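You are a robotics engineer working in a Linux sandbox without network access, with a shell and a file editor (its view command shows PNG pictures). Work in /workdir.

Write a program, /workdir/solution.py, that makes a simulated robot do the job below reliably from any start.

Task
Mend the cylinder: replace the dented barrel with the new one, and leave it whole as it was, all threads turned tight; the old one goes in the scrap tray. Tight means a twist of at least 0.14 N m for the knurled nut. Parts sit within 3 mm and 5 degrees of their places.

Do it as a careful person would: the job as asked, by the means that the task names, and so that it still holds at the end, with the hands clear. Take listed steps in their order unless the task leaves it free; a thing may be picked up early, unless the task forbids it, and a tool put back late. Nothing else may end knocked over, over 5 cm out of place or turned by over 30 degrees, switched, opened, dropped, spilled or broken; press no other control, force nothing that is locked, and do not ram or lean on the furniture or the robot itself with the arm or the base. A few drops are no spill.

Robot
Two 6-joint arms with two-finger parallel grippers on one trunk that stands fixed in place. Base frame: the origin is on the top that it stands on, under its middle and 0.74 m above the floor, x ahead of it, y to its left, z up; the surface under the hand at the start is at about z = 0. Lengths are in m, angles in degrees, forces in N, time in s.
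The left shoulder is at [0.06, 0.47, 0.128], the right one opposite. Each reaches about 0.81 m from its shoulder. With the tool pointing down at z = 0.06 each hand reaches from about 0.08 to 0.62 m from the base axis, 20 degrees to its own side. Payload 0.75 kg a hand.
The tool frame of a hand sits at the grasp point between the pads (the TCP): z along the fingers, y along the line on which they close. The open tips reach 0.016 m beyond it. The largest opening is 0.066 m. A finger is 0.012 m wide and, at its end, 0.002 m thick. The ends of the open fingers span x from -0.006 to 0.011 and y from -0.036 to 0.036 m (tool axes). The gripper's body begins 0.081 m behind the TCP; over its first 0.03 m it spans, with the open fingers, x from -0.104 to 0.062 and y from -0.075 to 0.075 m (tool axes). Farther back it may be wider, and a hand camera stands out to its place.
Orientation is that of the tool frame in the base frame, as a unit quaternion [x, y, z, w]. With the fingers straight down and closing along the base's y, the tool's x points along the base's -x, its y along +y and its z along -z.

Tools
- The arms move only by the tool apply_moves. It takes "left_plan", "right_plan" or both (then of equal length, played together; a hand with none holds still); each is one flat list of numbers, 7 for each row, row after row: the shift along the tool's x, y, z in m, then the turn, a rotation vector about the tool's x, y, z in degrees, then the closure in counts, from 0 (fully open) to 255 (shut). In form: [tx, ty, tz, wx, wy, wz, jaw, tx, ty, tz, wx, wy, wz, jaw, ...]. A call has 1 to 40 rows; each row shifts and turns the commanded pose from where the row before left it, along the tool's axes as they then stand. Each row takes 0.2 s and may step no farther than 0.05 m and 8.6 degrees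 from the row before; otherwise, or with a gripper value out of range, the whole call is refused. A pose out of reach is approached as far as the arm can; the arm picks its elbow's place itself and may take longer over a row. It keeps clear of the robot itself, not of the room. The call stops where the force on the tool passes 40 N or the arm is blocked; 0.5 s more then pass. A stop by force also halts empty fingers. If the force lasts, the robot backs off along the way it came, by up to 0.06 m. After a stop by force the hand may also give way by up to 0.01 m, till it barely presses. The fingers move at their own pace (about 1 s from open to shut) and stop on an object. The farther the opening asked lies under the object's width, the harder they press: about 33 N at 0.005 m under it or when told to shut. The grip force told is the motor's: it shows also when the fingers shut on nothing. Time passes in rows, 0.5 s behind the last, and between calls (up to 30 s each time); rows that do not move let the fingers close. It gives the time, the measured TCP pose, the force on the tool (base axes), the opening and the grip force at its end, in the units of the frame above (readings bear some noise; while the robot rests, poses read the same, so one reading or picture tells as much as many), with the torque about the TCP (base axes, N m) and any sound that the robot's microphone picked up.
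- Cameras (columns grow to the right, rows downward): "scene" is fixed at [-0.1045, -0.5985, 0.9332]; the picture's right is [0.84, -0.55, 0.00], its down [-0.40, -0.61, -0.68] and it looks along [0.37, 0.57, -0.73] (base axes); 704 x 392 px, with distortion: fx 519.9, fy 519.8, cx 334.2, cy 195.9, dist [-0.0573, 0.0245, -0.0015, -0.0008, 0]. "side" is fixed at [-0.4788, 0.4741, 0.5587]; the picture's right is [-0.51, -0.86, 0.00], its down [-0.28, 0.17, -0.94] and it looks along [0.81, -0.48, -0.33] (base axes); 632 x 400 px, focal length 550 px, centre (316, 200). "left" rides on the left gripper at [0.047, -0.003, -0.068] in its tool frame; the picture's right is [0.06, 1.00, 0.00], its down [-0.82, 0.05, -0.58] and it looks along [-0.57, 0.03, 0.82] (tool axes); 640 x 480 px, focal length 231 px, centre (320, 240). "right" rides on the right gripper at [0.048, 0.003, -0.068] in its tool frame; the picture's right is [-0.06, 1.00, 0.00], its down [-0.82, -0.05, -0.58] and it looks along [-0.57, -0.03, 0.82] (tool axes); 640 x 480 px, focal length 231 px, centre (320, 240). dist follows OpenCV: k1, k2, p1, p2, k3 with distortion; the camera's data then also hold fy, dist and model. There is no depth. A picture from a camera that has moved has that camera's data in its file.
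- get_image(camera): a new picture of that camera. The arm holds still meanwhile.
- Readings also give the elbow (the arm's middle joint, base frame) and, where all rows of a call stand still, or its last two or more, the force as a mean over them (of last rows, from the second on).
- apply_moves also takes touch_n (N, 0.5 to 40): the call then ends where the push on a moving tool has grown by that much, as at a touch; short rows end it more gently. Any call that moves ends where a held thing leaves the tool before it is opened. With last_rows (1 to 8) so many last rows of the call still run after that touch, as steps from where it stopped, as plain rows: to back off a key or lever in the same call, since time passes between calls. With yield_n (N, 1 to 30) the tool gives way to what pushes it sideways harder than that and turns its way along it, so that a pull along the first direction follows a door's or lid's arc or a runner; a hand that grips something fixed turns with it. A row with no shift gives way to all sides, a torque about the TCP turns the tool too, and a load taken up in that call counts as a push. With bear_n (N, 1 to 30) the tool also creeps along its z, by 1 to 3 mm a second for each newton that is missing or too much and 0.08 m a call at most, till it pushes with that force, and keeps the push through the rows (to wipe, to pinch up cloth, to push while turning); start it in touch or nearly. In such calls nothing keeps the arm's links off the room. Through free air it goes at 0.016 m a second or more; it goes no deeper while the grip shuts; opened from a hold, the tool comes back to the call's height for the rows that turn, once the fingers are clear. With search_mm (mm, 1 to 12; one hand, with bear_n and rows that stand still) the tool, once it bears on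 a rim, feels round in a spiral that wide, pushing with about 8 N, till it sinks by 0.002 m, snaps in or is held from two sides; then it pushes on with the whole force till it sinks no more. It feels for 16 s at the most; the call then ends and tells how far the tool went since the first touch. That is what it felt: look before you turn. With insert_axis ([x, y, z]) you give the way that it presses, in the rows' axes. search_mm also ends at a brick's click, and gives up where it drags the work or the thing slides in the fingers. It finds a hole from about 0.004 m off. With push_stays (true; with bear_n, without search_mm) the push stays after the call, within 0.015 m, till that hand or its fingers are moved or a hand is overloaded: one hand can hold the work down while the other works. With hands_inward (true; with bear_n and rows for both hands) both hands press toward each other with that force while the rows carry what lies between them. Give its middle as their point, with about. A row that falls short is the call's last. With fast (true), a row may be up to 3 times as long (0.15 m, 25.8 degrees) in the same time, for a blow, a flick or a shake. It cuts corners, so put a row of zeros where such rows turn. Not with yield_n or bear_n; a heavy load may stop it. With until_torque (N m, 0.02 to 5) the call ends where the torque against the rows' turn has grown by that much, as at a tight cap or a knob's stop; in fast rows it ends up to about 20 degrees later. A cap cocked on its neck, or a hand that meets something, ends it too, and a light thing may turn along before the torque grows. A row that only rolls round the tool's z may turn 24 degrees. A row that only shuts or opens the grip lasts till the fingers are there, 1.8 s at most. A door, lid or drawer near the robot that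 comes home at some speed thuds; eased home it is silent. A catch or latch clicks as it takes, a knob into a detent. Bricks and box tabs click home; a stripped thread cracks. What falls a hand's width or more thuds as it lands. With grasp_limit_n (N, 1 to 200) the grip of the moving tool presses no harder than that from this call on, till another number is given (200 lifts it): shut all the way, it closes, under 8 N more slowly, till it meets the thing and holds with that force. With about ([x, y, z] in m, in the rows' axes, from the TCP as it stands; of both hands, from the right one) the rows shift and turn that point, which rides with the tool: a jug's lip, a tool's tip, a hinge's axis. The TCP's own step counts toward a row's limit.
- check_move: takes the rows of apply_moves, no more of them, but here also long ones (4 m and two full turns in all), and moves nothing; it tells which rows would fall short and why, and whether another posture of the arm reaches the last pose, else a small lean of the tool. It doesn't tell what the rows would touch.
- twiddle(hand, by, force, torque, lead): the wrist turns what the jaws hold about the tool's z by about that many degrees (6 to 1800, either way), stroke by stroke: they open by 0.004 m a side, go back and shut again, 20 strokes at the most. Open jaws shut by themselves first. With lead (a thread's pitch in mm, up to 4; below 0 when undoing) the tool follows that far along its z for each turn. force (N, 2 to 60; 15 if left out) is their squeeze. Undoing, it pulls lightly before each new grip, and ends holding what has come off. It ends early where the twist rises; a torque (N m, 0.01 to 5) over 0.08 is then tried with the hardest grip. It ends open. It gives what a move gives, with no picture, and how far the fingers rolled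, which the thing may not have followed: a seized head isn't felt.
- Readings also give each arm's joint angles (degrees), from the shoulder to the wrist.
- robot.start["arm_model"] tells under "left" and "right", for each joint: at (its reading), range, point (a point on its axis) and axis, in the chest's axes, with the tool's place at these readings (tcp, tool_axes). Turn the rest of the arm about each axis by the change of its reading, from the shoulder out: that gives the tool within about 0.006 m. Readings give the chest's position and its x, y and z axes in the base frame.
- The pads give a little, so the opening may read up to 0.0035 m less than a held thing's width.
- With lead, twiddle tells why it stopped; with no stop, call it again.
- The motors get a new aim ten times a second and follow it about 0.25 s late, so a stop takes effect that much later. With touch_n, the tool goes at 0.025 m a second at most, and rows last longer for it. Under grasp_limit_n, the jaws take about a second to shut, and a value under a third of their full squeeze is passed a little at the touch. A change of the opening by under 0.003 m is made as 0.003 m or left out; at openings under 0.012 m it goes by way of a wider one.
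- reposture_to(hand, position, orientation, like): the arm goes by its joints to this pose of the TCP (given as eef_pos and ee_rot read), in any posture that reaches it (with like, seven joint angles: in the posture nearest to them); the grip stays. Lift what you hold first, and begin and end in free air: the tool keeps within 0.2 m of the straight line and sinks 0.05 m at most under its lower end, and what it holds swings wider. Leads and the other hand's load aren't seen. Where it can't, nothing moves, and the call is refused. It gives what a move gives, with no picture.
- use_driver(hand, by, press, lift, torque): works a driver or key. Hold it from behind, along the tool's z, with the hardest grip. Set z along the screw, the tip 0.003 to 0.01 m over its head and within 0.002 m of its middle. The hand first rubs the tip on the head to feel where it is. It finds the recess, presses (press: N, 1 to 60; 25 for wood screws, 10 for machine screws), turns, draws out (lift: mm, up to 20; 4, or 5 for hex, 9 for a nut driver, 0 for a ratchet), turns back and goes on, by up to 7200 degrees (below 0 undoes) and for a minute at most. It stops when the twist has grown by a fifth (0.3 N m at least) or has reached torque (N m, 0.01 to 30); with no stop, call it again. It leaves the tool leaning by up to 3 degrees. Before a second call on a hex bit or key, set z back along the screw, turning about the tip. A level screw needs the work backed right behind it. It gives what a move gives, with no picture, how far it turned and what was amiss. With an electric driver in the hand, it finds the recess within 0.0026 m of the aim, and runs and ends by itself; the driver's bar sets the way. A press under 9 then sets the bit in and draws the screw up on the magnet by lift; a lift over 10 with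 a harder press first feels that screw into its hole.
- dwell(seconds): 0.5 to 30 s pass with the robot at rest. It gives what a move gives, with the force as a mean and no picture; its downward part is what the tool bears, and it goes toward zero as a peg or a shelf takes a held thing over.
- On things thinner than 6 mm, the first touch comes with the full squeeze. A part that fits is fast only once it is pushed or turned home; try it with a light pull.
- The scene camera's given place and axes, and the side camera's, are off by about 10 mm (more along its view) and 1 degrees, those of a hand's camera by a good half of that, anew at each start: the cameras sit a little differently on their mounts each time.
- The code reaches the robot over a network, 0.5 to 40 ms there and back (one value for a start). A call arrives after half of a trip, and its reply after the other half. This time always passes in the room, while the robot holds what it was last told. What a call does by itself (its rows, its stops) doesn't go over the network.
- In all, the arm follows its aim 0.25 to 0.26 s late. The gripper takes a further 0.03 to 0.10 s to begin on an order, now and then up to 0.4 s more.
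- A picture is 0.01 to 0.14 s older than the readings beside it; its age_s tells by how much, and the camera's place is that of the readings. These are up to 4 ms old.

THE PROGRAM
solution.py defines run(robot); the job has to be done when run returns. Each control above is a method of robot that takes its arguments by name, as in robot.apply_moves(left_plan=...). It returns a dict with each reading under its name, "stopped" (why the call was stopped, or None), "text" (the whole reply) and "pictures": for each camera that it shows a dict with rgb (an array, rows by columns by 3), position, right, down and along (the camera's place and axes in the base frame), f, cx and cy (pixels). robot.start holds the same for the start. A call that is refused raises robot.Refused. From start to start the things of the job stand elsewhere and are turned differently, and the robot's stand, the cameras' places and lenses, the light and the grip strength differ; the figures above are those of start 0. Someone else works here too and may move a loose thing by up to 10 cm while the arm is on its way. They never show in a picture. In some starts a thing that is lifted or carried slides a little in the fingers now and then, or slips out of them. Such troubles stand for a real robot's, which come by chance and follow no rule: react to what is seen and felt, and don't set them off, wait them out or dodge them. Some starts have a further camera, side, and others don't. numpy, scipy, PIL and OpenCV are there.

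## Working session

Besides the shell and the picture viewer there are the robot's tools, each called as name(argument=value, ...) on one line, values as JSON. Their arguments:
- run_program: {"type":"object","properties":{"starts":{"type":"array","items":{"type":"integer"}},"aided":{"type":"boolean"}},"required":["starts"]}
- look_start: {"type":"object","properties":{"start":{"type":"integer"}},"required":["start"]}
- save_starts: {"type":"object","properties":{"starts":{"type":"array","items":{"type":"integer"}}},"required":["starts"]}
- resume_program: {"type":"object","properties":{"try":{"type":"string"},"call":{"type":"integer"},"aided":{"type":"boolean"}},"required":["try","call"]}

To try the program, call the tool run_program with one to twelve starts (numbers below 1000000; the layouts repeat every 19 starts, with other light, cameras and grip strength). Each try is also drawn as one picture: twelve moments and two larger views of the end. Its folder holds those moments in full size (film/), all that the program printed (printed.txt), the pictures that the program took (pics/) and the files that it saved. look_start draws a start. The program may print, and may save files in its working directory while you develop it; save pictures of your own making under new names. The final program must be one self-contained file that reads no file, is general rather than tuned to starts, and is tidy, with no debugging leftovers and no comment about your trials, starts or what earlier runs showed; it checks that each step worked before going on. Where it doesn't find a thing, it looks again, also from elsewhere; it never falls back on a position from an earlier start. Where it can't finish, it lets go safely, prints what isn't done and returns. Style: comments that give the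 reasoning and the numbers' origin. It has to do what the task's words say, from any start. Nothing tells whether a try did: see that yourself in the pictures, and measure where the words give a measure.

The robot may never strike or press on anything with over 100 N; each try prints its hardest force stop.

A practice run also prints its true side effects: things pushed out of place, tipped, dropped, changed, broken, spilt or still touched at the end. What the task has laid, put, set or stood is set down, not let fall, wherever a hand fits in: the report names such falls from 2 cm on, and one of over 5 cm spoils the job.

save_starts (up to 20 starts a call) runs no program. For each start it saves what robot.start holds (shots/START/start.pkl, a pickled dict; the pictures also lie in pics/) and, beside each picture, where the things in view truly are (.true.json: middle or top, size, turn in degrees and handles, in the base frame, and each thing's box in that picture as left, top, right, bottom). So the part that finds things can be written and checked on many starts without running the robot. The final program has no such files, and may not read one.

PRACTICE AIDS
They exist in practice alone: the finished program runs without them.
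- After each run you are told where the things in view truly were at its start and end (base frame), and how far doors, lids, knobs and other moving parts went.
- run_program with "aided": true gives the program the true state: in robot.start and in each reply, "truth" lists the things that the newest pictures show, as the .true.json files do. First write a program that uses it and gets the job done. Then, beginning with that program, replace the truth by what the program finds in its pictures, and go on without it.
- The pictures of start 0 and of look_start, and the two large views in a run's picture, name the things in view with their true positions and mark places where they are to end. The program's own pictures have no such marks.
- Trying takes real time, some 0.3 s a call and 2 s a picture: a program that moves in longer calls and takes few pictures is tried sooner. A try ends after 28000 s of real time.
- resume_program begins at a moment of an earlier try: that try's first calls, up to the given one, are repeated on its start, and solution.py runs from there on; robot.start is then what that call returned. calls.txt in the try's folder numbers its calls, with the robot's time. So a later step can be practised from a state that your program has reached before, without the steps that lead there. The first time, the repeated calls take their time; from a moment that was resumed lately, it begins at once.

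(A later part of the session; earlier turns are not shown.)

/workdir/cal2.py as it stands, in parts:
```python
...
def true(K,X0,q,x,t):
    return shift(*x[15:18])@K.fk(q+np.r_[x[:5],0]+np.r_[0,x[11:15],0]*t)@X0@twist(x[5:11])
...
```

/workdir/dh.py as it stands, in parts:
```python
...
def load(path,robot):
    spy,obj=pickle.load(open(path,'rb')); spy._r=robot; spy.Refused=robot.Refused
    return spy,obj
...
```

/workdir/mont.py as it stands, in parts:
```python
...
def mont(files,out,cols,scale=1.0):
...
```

```bash
cd /workdir; cat src/p4_bench.py; cat ex1.py t2.py dh.py dv.py
```

```text
# ---------------------------------------------------------------- the bench as a map

CELL = 0.005
CELLS = np.stack(np.meshgrid(np.arange(-0.25, 0.75, CELL), np.arange(-0.75, 0.75, CELL), indexing="ij"), -1)


def cell_of(points):
    index = np.rint((np.asarray(points)[..., :2] - CELLS[0, 0]) / CELL).astype(int)
    return tuple(np.moveaxis(np.clip(index, 0, np.array(CELLS.shape[:2]) - 1), -1, 0))


def footprint(T, half_x, half_y):
    """Each cell's distance from a rectangle; negative inside it."""
    beyond = abs((CELLS - T[:2, 3]) @ spin(heading(T))[:2, :2]) - (half_x, half_y)
    return np.linalg.norm(np.maximum(beyond, 0), axis=2) + np.minimum(beyond.max(2), 0)


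def grow(grid, radius):
    size = 2 * round(radius / CELL) + 1
    return cv2.dilate(grid.astype(np.float32), cv2.getStructuringElement(cv2.MORPH_ELLIPSE, (size, size)))


def tint(colours):
    """Colour without brightness, as a complex number: its angle is the hue and its size the saturation."""
    r, g, b = np.moveaxis(np.log(colours + 4), -1, 0)
    return r - (g + b) / 2 + 0.866j * (g - b)


def wood_tint(pic):
    """Most of what lies above the fingers in a hand's picture is bench."""
    tints = tint(pic.image[:pic.height * 2 // 5:2, ::2]).ravel()
    warm = tints[(abs(tints) > 0.15) & (abs(np.angle(tints) - 0.63) < 0.35)]
    return complex(np.median(warm.real), np.median(warm.imag))


def hues(colours, wood):
    """Which colours are wood, paint or metal. They are judged against the wood, as the cameras differ in saturation."""
    ratio = tint(colours) / wood
    strength, hue, lit = abs(ratio), np.degrees(np.angle(ratio)), colours.max(-1) > 40

    def near(angle, width):
        return lit & (abs(wrap(hue - angle)) < width)

    return {"wood": (abs(ratio - 1.1) < 0.48) & (colours[..., 1] > 55), "grey": lit & (strength < 0.6),
            "red": near(-36, 16) & (strength > 1.2), "blue": near(185, 35) & (strength > 0.5),
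            "brass": near(9, 14) & (strength > 1.55)}


class View:
    """A hand's picture with the camera's pose."""

    def __init__(self, pic, camera, wood):
        self.pic, self.camera, self.wood = pic, camera, wood

    def hues_at(self, points):
        local = move(inv(self.camera), points)
        pixels = self.pic.project(local)
        seen = self.pic.shows(pixels) & (local[..., 2] > 0.01)
        return {name: found & seen for name, found in hues(self.pic.colours(pixels), self.wood).items()}, seen

    def level(self, z):
        """The colours of the map's cells at this height. Slanting views are left out, as they err too much."""
        near = np.linalg.norm(CELLS - self.camera[:2, 3], axis=2) < 1.5 * self.camera[2, 3]
        found = self.hues_at(np.dstack([CELLS, np.full(CELLS.shape[:2], z)]))[0]
        return {name: cells & near for name, cells in found.items()}


def find_patch(views, colour, z, outside, within):
    """Where a flat pattern covers most of this colour and least wood: the share of it in that colour, and its pose.

    `outside(xy)` is the distance from the pattern in its own axes.
    """
    levels = [view.level(z) for view in views]
    wood, paint = (sum(level[name].astype(np.float32) for level in levels) for name in ("wood", colour))
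    evidence = ((paint - wood) / np.maximum(paint + wood, 1)).astype(np.float32)
    span = np.arange(-24, 25) * CELL
    around, best = np.stack(np.meshgrid(span, span, indexing="ij"), -1), (0.0, None)
    for yaw in range(-90, 90, 3):
        inside = np.clip(0.5 - outside(around @ spin(yaw)[:2, :2]) / CELL, 0, 1).astype(np.float32)
        score = cv2.filter2D(evidence, -1, inside / inside.sum(), borderType=cv2.BORDER_CONSTANT) * within
        if score.max() > best[0]:
            best = (float(score.max()), shift(*CELLS.reshape(-1, 2)[score.argmax()]) @ spin(yaw))
    return best


def outside_nuts(xy):
    return np.linalg.norm(abs(xy) - 23 * MM, axis=-1) - 10.8 * MM


def outside_tray(xy):
    return (abs(xy) - TRAY_HALF).max(-1)


def recognise(view, things):
    """Find the whole cylinder with a hand whose tilt is not yet known. `things` are its parts, in its own frame.

    The four brass heads give the top; a search through the tilts then lays the rest onto the picture.
    Returns the fit's quality and the cylinder's pose as this hand sees it.
    """
    pic, camera, top = view.pic, view.camera, shift(z=(NUT_SEAT + 20) * MM)
    share, heads = find_patch([view], "brass", top[2, 3], outside_nuts, True)
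    best = (0.0, None)
    if share < 0.45:
        return best

    def placed(T):
        return [(shape, T @ at) for shape, at in things]

    def fitted(T, low, spread):
        def edges_at(M):
            points, ways = visible_edges(pic, camera, placed(M @ T))
            high = move(inv(M @ T), points)[:, 2] > low
            return points[high], ways[high]

        return fit_pose(edges_at, pic, camera, T @ top, spread, [4, 3, 3, 2, 2, 1.5, 1.5, 1, 1, 0.8])[0] @ T

    for quarter in (0, 90):
        rough = fitted(heads @ spin(quarter), (NUT_SEAT - 1) * MM, spread_of(15, 4))
        points, ways = visible_edges(pic, inv(rough) @ camera, things)
        tilts = np.arange(-8, 8.1, 0.7)
        poses = rough @ top @ grid_of([0], [0], [-4 * MM, 0, 4 * MM], tilts, tilts, [-2, 0, 2]) @ inv(top)
        low = points[:, 2] < COVER_SEAT * MM
        if low.sum() > 30:
            for T in poses[np.argsort(-scan(pic, camera, points[low], ways[low], poses, 2))[:8]]:
                T = fitted(T, -1, spread_of(10, 3))
                best = max(best, (support(pic, camera, placed(T))[0], T), key=first)
    return best
from dh import *
def state(h,T,tag):
    d=untwist(inv(T)@h.tool);r=h.reply;n=h.name
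    print(h.robot.n,tag,r['t'],'d',(d[:3]*1e3).round(1),np.degrees(d[3:5]).round(1),'F',r[n+'_force'],'Mz',r[n+'_moment'][2],'gap',h.gap,brief(r))
def look(h,W,hiding=(),tries=8):
    b=h.tool;ok=h.locate(h.view(),W,hiding,tries=tries);d=untwist(inv(b)@h.tool)
    print(h.robot.n,'look',ok,round(h.score,2),(d[:3]*1e3).round(2),np.degrees(d[3:]).round(2))
def upright(h,p):
    return pose(p)@spin(heading(h.tool@FLIP))@FLIP
def travel(h,T,z=.25):
    h.go(upright(h,[*h.tool[:2,3],z]))
    d=h.sense*math.degrees(h.joints_for(T,h.guess_joints(T))[0][5]-h.q[5])
    if abs(d)>30:h.call(h.roll_rows(d))
    h.go(pose([*T[:2,3],z],T[:3,:3]),step=.04)
def unscrew(h,N,W):
    op=jaw_for(.031);h.set_jaw(op)
    T=N@shift(z=.035)@FLIP
    travel(h,T,.215);h.go(T);look(h,W);h.settle(N@shift(z=.019)@FLIP)
    for i in range(7):
        h.call(h.jaw_rows(op)+h.roll_rows(168-h.roll))
        h.settle(upright(h,move(N,[0,0,.019+.00093*(i+.5)])),within=.001,along=.002)
        h.call(h.jaw_rows(SHUT)+h.roll_rows(-336))
        if i in(0,6):state(h,N@FLIP,'stroke')
    h.go(upright(h,move(N,[0,0,.045])),step=.008);state(h,N@FLIP,'lifted')
def fmt(T): d=untwist(T);return '%s %s'%((d[:3]*1e3).round(1),np.degrees(d[3:]).round(1))
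import t2
def pick(h,shape,P,zt,width,yaw,square=False):
    h.set_jaw(jaw_for(width+.014))
    G=lambda z:shift(*P[:2,3],z)@spin(heading(P) if square else yaw)@FLIP
    travel(h,G(0),.22)
    for dz in (.05,.025):
        h.go(G(P[2,3]+zt+dz));sc,P=fit_thing(h.view(),h.camera,shape,P,spread_of([4,4,1.5],[.5,.5,4 if square else .01]));print('seen',round(sc,2),fmt(P))
    h.go(G(P[2,3]+zt));n=h.robot.n;print(h.settle(G(P[2,3]+zt)),h.robot.n-n);h.set_jaw(SHUT);state(h,G(0),'grip')
    held=inv(G(P[2,3]+zt))@P if square else inv(G(P[2,3]+zt))@pose(P[:3,3])@spin(yaw)
    h.go(G(P[2,3]+zt+.03))
    return inhand(h,shape,held,square)
def inhand(h,shape,held,square=False,pic=None):
    sc,held=t2.inhand(h,pic or h.view(),shape,held,square,.02);print('held',round(sc,2),fmt(FLIP@held));return held
def aim_at(h,shape,held,goal,W,within=.0004,square=False):
    h.go(goal@inv(held))
    for i in range(4):
        pic=h.view();held=inhand(h,shape,held,square,pic);ok=h.locate(pic,W,[(shape,h.tool@held)])
        print('  off',ok,round(h.score,2),fmt(inv(goal)@h.tool@held))
        n=h.robot.n;ok=h.settle(goal@inv(held),within,point=held);print('  settle',ok,h.robot.n-n,fmt(inv(goal)@h.tool@held))
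        if h.robot.n==n:break
    return held
def lower(h,held,goal,n=6):
    s=h.go(goal@inv(held),step=.004,touch_n=n);print(h.robot.n,'lowered',bool(s),fmt(inv(goal)@h.tool@held),h.reply[h.name+'_force'])
from dh import *
import json
def loadpic(f):
    d=json.load(open(f.replace('.png','.json')));d['rgb']=cv2.imread(f)[:,:,::-1];return Picture(d)
def inhand(h,pic,shape,held,square,top):
    sp=spread_of([2,.5,2],[.5,2,.5 if square else .01])
    best=fit_thing(pic,h.mount,shape,held,sp)
    if best[0]<.85:
        grip=pose(move(held,[0,0,top]),held[:3,:3])
        poses=grip@grid_of(np.arange(-9,9.1,1)*MM,[0],np.arange(-12,4,1)*MM,[0],np.arange(-18,19,2),[0])@shift(z=-top)
        p,w=visible_edges(pic,h.mount,[(shape,held)]);b=inv(held)
        sc=scan(pic,h.mount,move(b,p)[::2],w[::2]@b[:3,:3].T,poses,2)
        for k in np.argsort(-sc)[:3]:
            best=max(best,fit_thing(pic,h.mount,shape,poses[k],sp),key=lambda x:x[0])
    return best
if __name__=='__main__':
    spy,(h,C,W)=pickle.load(open('runs/011_start0/barrel.pkl','rb'));h.gap=.0595
    for n in (403,406,429,434):
        pic=h.mask_fingers(loadpic(f'runs/011_start0/pics/{n}_left.png'));t0=time.time()
        sc,T=inhand(h,pic,COVER,inv(FLIP)@shift(z=-.02),True,.02);d=untwist(FLIP@T);print(n,sc,d[:3]*1e3,np.degrees(d[3:]),time.time()-t0)
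"""dev harness: call counting, checkpoints"""
import sys; sys.path.insert(0,'/workdir')
from core import *
import pickle, os, time
np.set_printoptions(precision=4,suppress=True,linewidth=200)
class Spy:
    def __init__(s,robot,n=0):
        s._r=robot; s.n=n; s.start=robot.start; s.Refused=robot.Refused; s.truth=robot.start.get('truth'); s.log=[]
    def __getattr__(s,k):
        if k.startswith('_'): raise AttributeError(k)
        f=getattr(s._r,k)
        def g(**a):
            s.n+=1
            r=f(**a)
            if r.get('truth'): s.truth=r['truth']
            s.log.append((s.n,k,a,{x:y for x,y in r.items() if x!='pictures'}))
            return r
        return g
    def __getstate__(s): return {'n':s.n,'start':s.start,'log':s.log,'truth':s.truth}
    def __setstate__(s,d): s.__dict__.update(d)
def save(name,robot,obj):
    pickle.dump((robot,obj),open(name+'.pkl','wb')); print('CHECKPOINT',name,'call',robot.n)
def load(path,robot):
    spy,obj=pickle.load(open(path,'rb')); spy._r=robot; spy.Refused=robot.Refused
    return spy,obj
def things(tr,name): return [t for t in tr if t['name']==name]
def brief(r):
    keys=('left_','right_','chest','t:','left joints','right joints')
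    return ' | '.join(l for l in r['text'].split('\n') if not l.startswith(keys))
from core import *
import pickle
np.set_printoptions(precision=4,suppress=True,linewidth=200)
def draw(pic,camera,edges,s=3,crop=None,col=(0,255,0),im=None,gamma=0.75):
    if im is None:
        im=cv2.resize(((pic.rgb[:,:,::-1]/255.)**gamma*255).astype(np.uint8),None,fx=s,fy=s,interpolation=cv2.INTER_CUBIC)
    if len(edges[0]):
        px,n=in_picture(pic,camera,*edges)
        for p in px: cv2.circle(im,(int((p[0]+.5)*s),int((p[1]+.5)*s)),1,col,-1)
    if crop: return im[crop[1]*s:crop[3]*s,crop[0]*s:crop[2]*s]
    return im
```

View /workdir/start0/pics/000_scene.png

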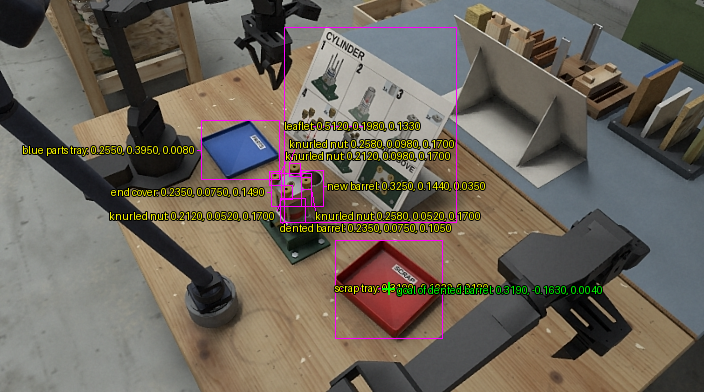

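```bash
cd /workdir; cat t3.py; cat mont.py; ls shots/0 shots/0/pics; cat shots/0/pics/000_scene.true.json | head -c 3500; ls v | tail -30
```

```text
from dv import *
from mont import mont
import time,json,glob
ALL=[(STAND,np.eye(4)),(OLD_BARREL,shift(z=.07)),(COVER,shift(z=.14))]+[(NUT,shift(x*MM,y*MM,.16)) for x,y in CORNERS]
class R:pass
ims=[]
for k in range(19):
    r=R();r.start=pickle.load(open(f'shots/{k}/start.pkl','rb'))
    tr=json.load(open(f'shots/{k}/pics/000_scene.true.json'))['things']
    c=[t for t in tr if t['name']=='end cover'];c=c[0]['centre'] if c else None
    for n in ('left','right'):
        h=Hand(r,n);pic=Picture(r.start['pictures'][n]);h.mount=h.find_mount(pic)[0];h.mask_fingers(pic)
        v=View(pic,h.camera,wood_tint(pic));t0=time.time()
        s2,T2=recognise(v,ALL)
        print(k,n[0],h.tool[:2,3].round(2),'%.2f %.2f'%(abs(v.wood),np.angle(v.wood)),c and c[:2],round(s2,2),None if T2 is None else (T2[:3,3].round(3),round(heading(T2)),round(lean(T2),1)),round(time.time()-t0,1))
        if n=='left':
            H=hues(pic.image,v.wood);im=np.zeros(pic.rgb.shape,np.uint8)
            for name,col in dict(wood=(80,120,160),red=(0,0,255),blue=(255,0,0),grey=(200,200,200),brass=(0,255,255)).items():im[H[name]&pic.free]=col
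            ims.append(im[:330])
mont(ims[:12]+ims[15:],'v/a.png',4,.5)
import sys,cv2,numpy as np
def mont(files,out,cols,scale=1.0):
    ims=[]
    for f in files:
        im=cv2.imread(f) if isinstance(f,str) else f
        im=cv2.resize(im,None,fx=scale,fy=scale,interpolation=cv2.INTER_AREA if scale<1 else cv2.INTER_CUBIC)
        if isinstance(f,str): cv2.putText(im,f[-32:],(3,12),0,0.4,(0,255,255),1)
        ims.append(im)
    h=max(i.shape[0] for i in ims);w=max(i.shape[1] for i in ims)
    rows=(len(ims)+cols-1)//cols
    M=np.zeros((rows*h,cols*w,3),np.uint8)
    for k,i in enumerate(ims):
        M[k//cols*h:k//cols*h+i.shape[0],k%cols*w:k%cols*w+i.shape[1]]=i
    cv2.imwrite(out,M)
if __name__=='__main__':
    mont(sys.argv[4:],sys.argv[1],int(sys.argv[2]),float(sys.argv[3]))
shots/0:
pics
start.pkl

shots/0/pics:
000_left.json
000_left.png
000_left.true.json
000_right.json
000_right.png
000_right.true.json
000_scene.json
000_scene.png
000_scene.true.json
000_side.json
000_side.png
000_side.true.json
{"time_s": 0.0, "things": [{"name": "new barrel", "centre": [0.325, 0.144, 0.035], "size": [0.053, 0.053, 0.07], "yaw": -49.0, "tilt": 0, "foot_top_z": [0.0, 0.07], "box": [301, 170, 323, 206]}, {"name": "end cover", "centre": [0.235, 0.075, 0.149], "size": [0.06, 0.06, 0.027], "yaw": -90.0, "tilt": 0, "foot_top_z": [0.135, 0.162], "box": [271, 173, 311, 206]}, {"name": "knurled nut", "centre": [0.212, 0.098, 0.17], "size": [0.022, 0.022, 0.02], "yaw": -90.0, "tilt": 0, "foot_top_z": [0.16, 0.18], "box": [269, 171, 281, 185]}, {"name": "knurled nut", "centre": [0.258, 0.098, 0.17], "size": [0.022, 0.022, 0.02], "yaw": -90.0, "tilt": 0, "foot_top_z": [0.16, 0.18], "box": [289, 163, 300, 176]}, {"name": "knurled nut", "centre": [0.212, 0.052, 0.17], "size": [0.022,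 0.022, 0.02], "yaw": -90.0, "tilt": 0, "foot_top_z": [0.16, 0.18], "box": [281, 185, 292, 199]}, {"name": "knurled nut", "centre": [0.258, 0.052, 0.17], "size": [0.022, 0.022, 0.02], "yaw": -90.0, "tilt": 0, "foot_top_z": [0.16, 0.18], "box": [301, 177, 311, 189]}, {"name": "dented barrel", "centre": [0.235, 0.075, 0.105], "size": [0.053, 0.053, 0.07], "yaw": -90.0, "tilt": 0, "foot_top_z": [0.07, 0.14], "box": [280, 198, 305, 222]}, {"name": "scrap tray", "top": [0.319, -0.163, 0.004], "size": [0.16, 0.14], "yaw": -79.0}, {"name": "leaflet", "centre": [0.512, 0.198, 0.133], "size": [0.42, 0.193, 0.265], "yaw": -83.0, "tilt": 0, "foot_top_z": [0.0, 0.265], "box": [284, 27, 456, 222]}, {"name": "blue parts tray", "centre": [0.255, 0.395, 0.008], "size": [0.17, 0.15, 0.016], "yaw": -90.0, "tilt": 0, "foot_top_z": [0.0, 0.016], "box": [201, 120, 279, 179]}, {"name": "scrap tray", "centre": [0.319, -0.163, 0.018], "size": [0.17, 0.15, 0.035], "yaw": -79.0, "tilt": 0, "foot_top_z": [0.0, 0.035], "box": [335, 240, 442, 338]}]}a.png
b.png
```

```bash
cd /workdir; cat > lay.py <<'E'
import json,glob,pickle,numpy as np
def layout(k):
    T={}
    for f in sorted(glob.glob(f'/workdir/shots/{k}/pics/*.true.json')):
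        for t in json.load(open(f))['things']:
            if 'centre' in t and t['name']!='knurled nut': T[t['name']]=t
    return T
if __name__=='__main__':
  for k in range(19):
    T=layout(k);s=pickle.load(open(f'shots/{k}/start.pkl','rb'))
    f=lambda n:'%s'%((tuple(round(x,3) for x in T[n]['centre'][:2])+(int(T[n]['yaw']),)) if n in T else None,)
    print(k,'cyl',f('end cover'),'new',f('new barrel'),'parts',f('blue parts tray'),'scrap',f('scrap tray'),'leaf',f('leaflet'),'L',np.round(s['left_eef_pos'],2),'R',np.round(s['right_eef_pos'],2),set(T)-{'end cover','new barrel','blue parts tray','scrap tray','leaflet','dented barrel'} or '')
E
python3 lay.py; python3 - <<'E'
import pickle
s=pickle.load(open('/workdir/shots/0/start.pkl','rb'))
print(s['arm_model']['left']); print(s.keys())
E
```

```text
0 cyl (0.235, 0.075, -90) new (0.325, 0.144, -49) parts (0.255, 0.395, -90) scrap (0.319, -0.163, -79) leaf (0.512, 0.198, -83) L [0.28 0.22 0.33] R [ 0.3  -0.47  0.33] 
1 cyl (0.235, 0.125, -90) new (0.35, 0.018, 38) parts (0.255, 0.445, -90) scrap None leaf (0.578, 0.113, -74) L [0.28 0.21 0.33] R [ 0.3  -0.47  0.33] 
2 cyl (0.235, 0.025, -90) new (0.234, 0.165, 92) parts (0.255, 0.345, -90) scrap (0.236, -0.212, -100) leaf (0.577, 0.093, -74) L [0.27 0.1  0.33] R [ 0.27 -0.1   0.33] 
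3 cyl (0.235, 0.125, -90) new (0.149, 0.111, -29) parts (0.255, 0.445, -90) scrap (0.237, -0.172, -123) leaf (0.524, 0.049, -82) L [0.28 0.22 0.35] R [ 0.3  -0.47  0.33] 
4 cyl (0.185, -0.025, -90) new (0.29, 0.124, -133) parts (0.205, 0.295, -90) scrap (0.089, -0.203, -96) leaf (0.484, -0.139, -88) L [0.28 0.08 0.33] R [ 0.26 -0.14  0.33] 
5 cyl (0.235, 0.125, -90) new (0.374, 0.068, 3) parts (0.255, 0.445, -90) scrap None leaf (0.587, 0.13, -91) L [0.27 0.23 0.33] R [ 0.3  -0.47  0.33] 
6 cyl (0.235, 0.125, -90) new (0.045, 0.178, -60) parts (0.255, 0.445, -90) scrap None leaf (0.503, 0.181, -107) L [0.3  0.29 0.33] R [ 0.3  -0.47  0.33] 
7 cyl (0.235, 0.025, -90) new (0.133, 0.096, 112) parts (0.255, 0.345, -90) scrap (0.25, -0.25, -77) leaf (0.595, 0.106, -99) L [0.27 0.12 0.33] R [ 0.31 -0.17  0.33] 
8 cyl (0.185, -0.025, -90) new (0.176, 0.126, 127) parts (0.205, 0.295, -90) scrap (0.23, -0.218, -111) leaf (0.479, -0.15, -88) L [0.3  0.47 0.33] R [ 0.26 -0.13  0.33] 
9 cyl (0.235, 0.125, -90) new (0.322, 0.047, -112) parts (0.255, 0.445, -90) scrap None leaf (0.504, 0.21, -88) L [0.28 0.22 0.33] R [ 0.3  -0.47  0.33] 
10 cyl (0.235, 0.025, -90) new (0.327, 0.123, -169) parts (0.255, 0.345, -90) scrap (0.154, -0.158, -109) leaf (0.589, 0.136, -91) L [0.27 0.11 0.33] R [ 0.27 -0.12  0.33] 
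11 cyl (0.235, 0.025, -90) new (0.33, 0.116, -7) parts (0.255, 0.345, -90) scrap (0.275, -0.236, -59) leaf (0.556, 0.068, -89) L [0.26 0.13 0.33] R [ 0.27 -0.1   0.33] 
12 cyl (0.235, 0.125, -90) new (0.333, 0.11, -66) parts (0.255, 0.445, -90) scrap (0.225, -0.17, -97) leaf (0.552, 0.024, -80) L [0.29 0.3  0.33] R [ 0.3  -0.47  0.33] 
13 cyl (0.235, 0.075, -90) new (0.089, 0.168, 77) parts (0.255, 0.395, -90) scrap None leaf (0.516, 0.134, -89) L [0.31 0.28 0.33] R [ 0.3  -0.47  0.33] 
14 cyl (0.235, 0.125, -90) new (0.097, 0.154, -128) parts (0.255, 0.445, -90) scrap None leaf (0.505, 0.07, -88) L [0.26 0.33 0.36] R [ 0.3  -0.47  0.33] 
15 cyl (0.165, 0.075, 90) new (0.299, -0.003, -100) parts (0.145, -0.245, 90) scrap (0.265, 0.226, 126) leaf None L [0.3  0.3  0.33] R [ 0.3  -0.47  0.33] 
16 cyl (0.235, 0.125, -90) new (0.277, 0.306, -84) parts (0.255, 0.445, -90) scrap None leaf None L [0.27 0.32 0.33] R [ 0.3  -0.47  0.33] 
17 cyl (0.185, -0.025, -90) new (0.222, 0.113, 136) parts (0.205, 0.295, -90) scrap (0.185, -0.199, -102) leaf (0.464, 0.043, -108) L [0.3  0.47 0.33] R [ 0.3  -0.18  0.33] 
18 cyl (0.235, 0.125, -90) new (0.154, 0.081, 99) parts (0.255, 0.445, -90) scrap None leaf (0.485, 0.219, -78) L [0.31 0.28 0.33] R [ 0.3  -0.47  0.33] 
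{'at': [48.91, -0.68, 0.0, 70.74, -0.01, 110.48, 48.87], 'range': [[-175.0, 175.0], [-104.0, 70.0], [0.0, 0.0], [2.0, 178.0], [-175.0, 175.0], [-105.0, 126.0], [-175.0, 175.0]], 'point': [[0.06, 0.47, -0.048], [0.06, 0.47, 0.0], [0.06, 0.47, 0.0], [0.0968, 0.4278, 0.3007], [0.2204, 0.2861, 0.369], [0.2821, 0.2153, 0.4031], [0.2815, 0.216, 0.2983]], 'axis': [[0.0, 0.0, -1.0], [0.7536, 0.6573, 0.0], [0.0, 0.0, 0.0], [0.7536, 0.6573, 0.0], [-0.6179, 0.7084, -0.3411], [0.7536, 0.6574, 0.0002], [0.006, -0.0072, 1.0]], 'slides': [False, False, False, False, False, False, False], 'tcp': [0.281, 0.2167, 0.2033], 'tool_axes': [[-1.0, -0.0002, 0.0052], [-0.0002, 1.0, 0.0072], [-0.0052, 0.0072, -1.0]]}
dict_keys(['stopped', 'text', 't', 'left_eef_pos', 'left_ee_rot', 'left_force', 'left_moment', 'left_finger_gap', 'left_gripper_force', 'left_joint angles', 'left_elbow', 'right_eef_pos', 'right_ee_rot', 'right_force', 'right_moment', 'right_finger_gap', 'right_gripper_force', 'right_joint angles', 'right_elbow', 'chest position', 'chest axes', 'pictures', 'arm_model'])
```

```bash
cd /workdir; python3 - <<'E'
from mont import mont
mont([f'shots/{k}/pics/000_scene.png' for k in (3,4,6,12,15,18)],'v/a.png',2,1.0)
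E
```

```text
(no output)
```

View /workdir/v/a.png

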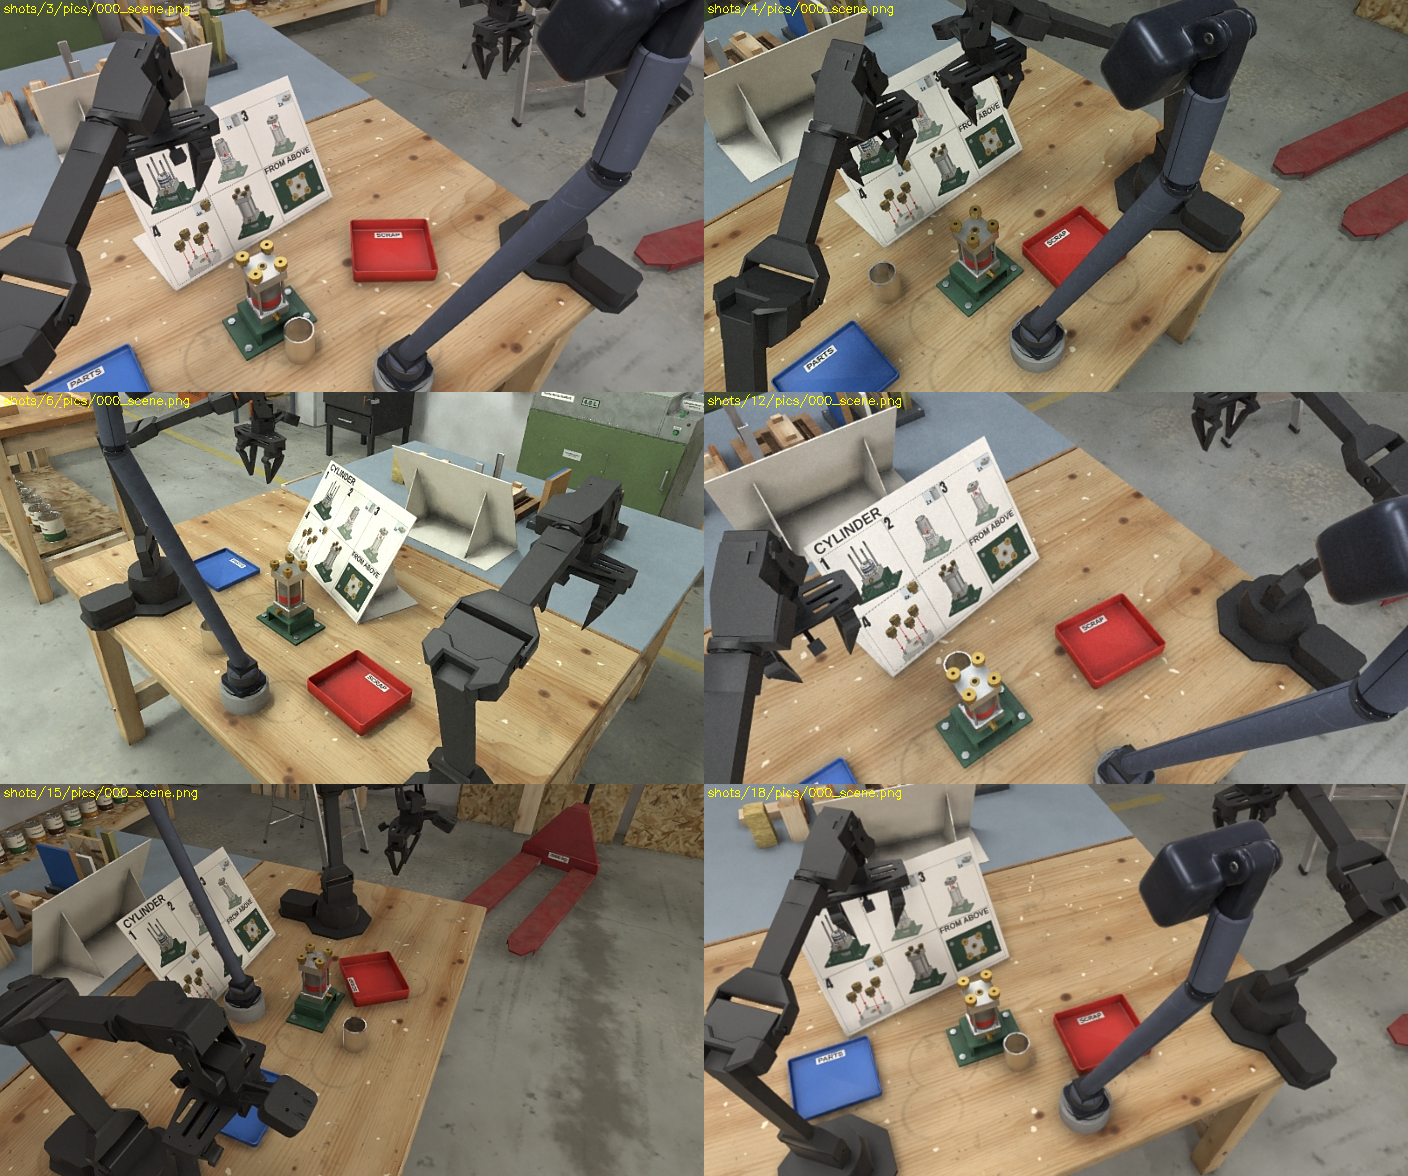

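```bash
cd /workdir; python3 - <<'E'
from mont import mont
mont(['shots/3/pics/000_left.png','shots/4/pics/000_right.png','shots/15/pics/000_right.png','shots/8/pics/000_left.png'],'v/a.png',2,1.0)
E
sed -n 415,424p runs/013_start0/calls.txt | cut -c1-220; cat solution.py | head -50
```

```text
415 567.7 s get_image
416 569.1 s apply_moves
417 569.1 s get_image
418 570.3 s apply_moves
419 570.3 s get_image
420 571.8 s apply_moves
421 572.7 s apply_moves
422 576.8 s apply_moves
423 576.8 s get_image
424 577.9 s apply_moves
import sys; sys.path.insert(0,'/workdir')
from ex1 import *
def run(robot):
    robot,(h,C,W,held)=load('/workdir/runs/013_start0/s5.pkl',robot)
    def tr(): return [(t['centre'][2],t['yaw']) for t in things(robot.truth,'knurled nut') if t['centre'][2]>.1]
    N=C@shift(-.023,.023,.16)
    h.set_jaw(jaw_for(.031));h.call(h.roll_rows(-168-h.roll));h.settle(upright(h,move(N,[0,0,.019])),within=.0006,along=.002)
    h.call(h.jaw_rows(SHUT)+h.roll_rows(120))
    def step(d):
        r=h.call(h.roll_rows(d)+h.jaw_rows(SHUT)*2);h.picture();print('roll %.1f aim %.1f'%(h.roll,h.sense*np.degrees(h.aim[5])),r['left_moment'][2],r['left_gripper_force'],h.gap,tr(),brief(r)[38:])
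    for i in range(6):step(12)
    for i in range(16):step(5)
    print('back')
    for i in range(8):step(-6)
    print('again')
    for i in range(3):step(24)
```

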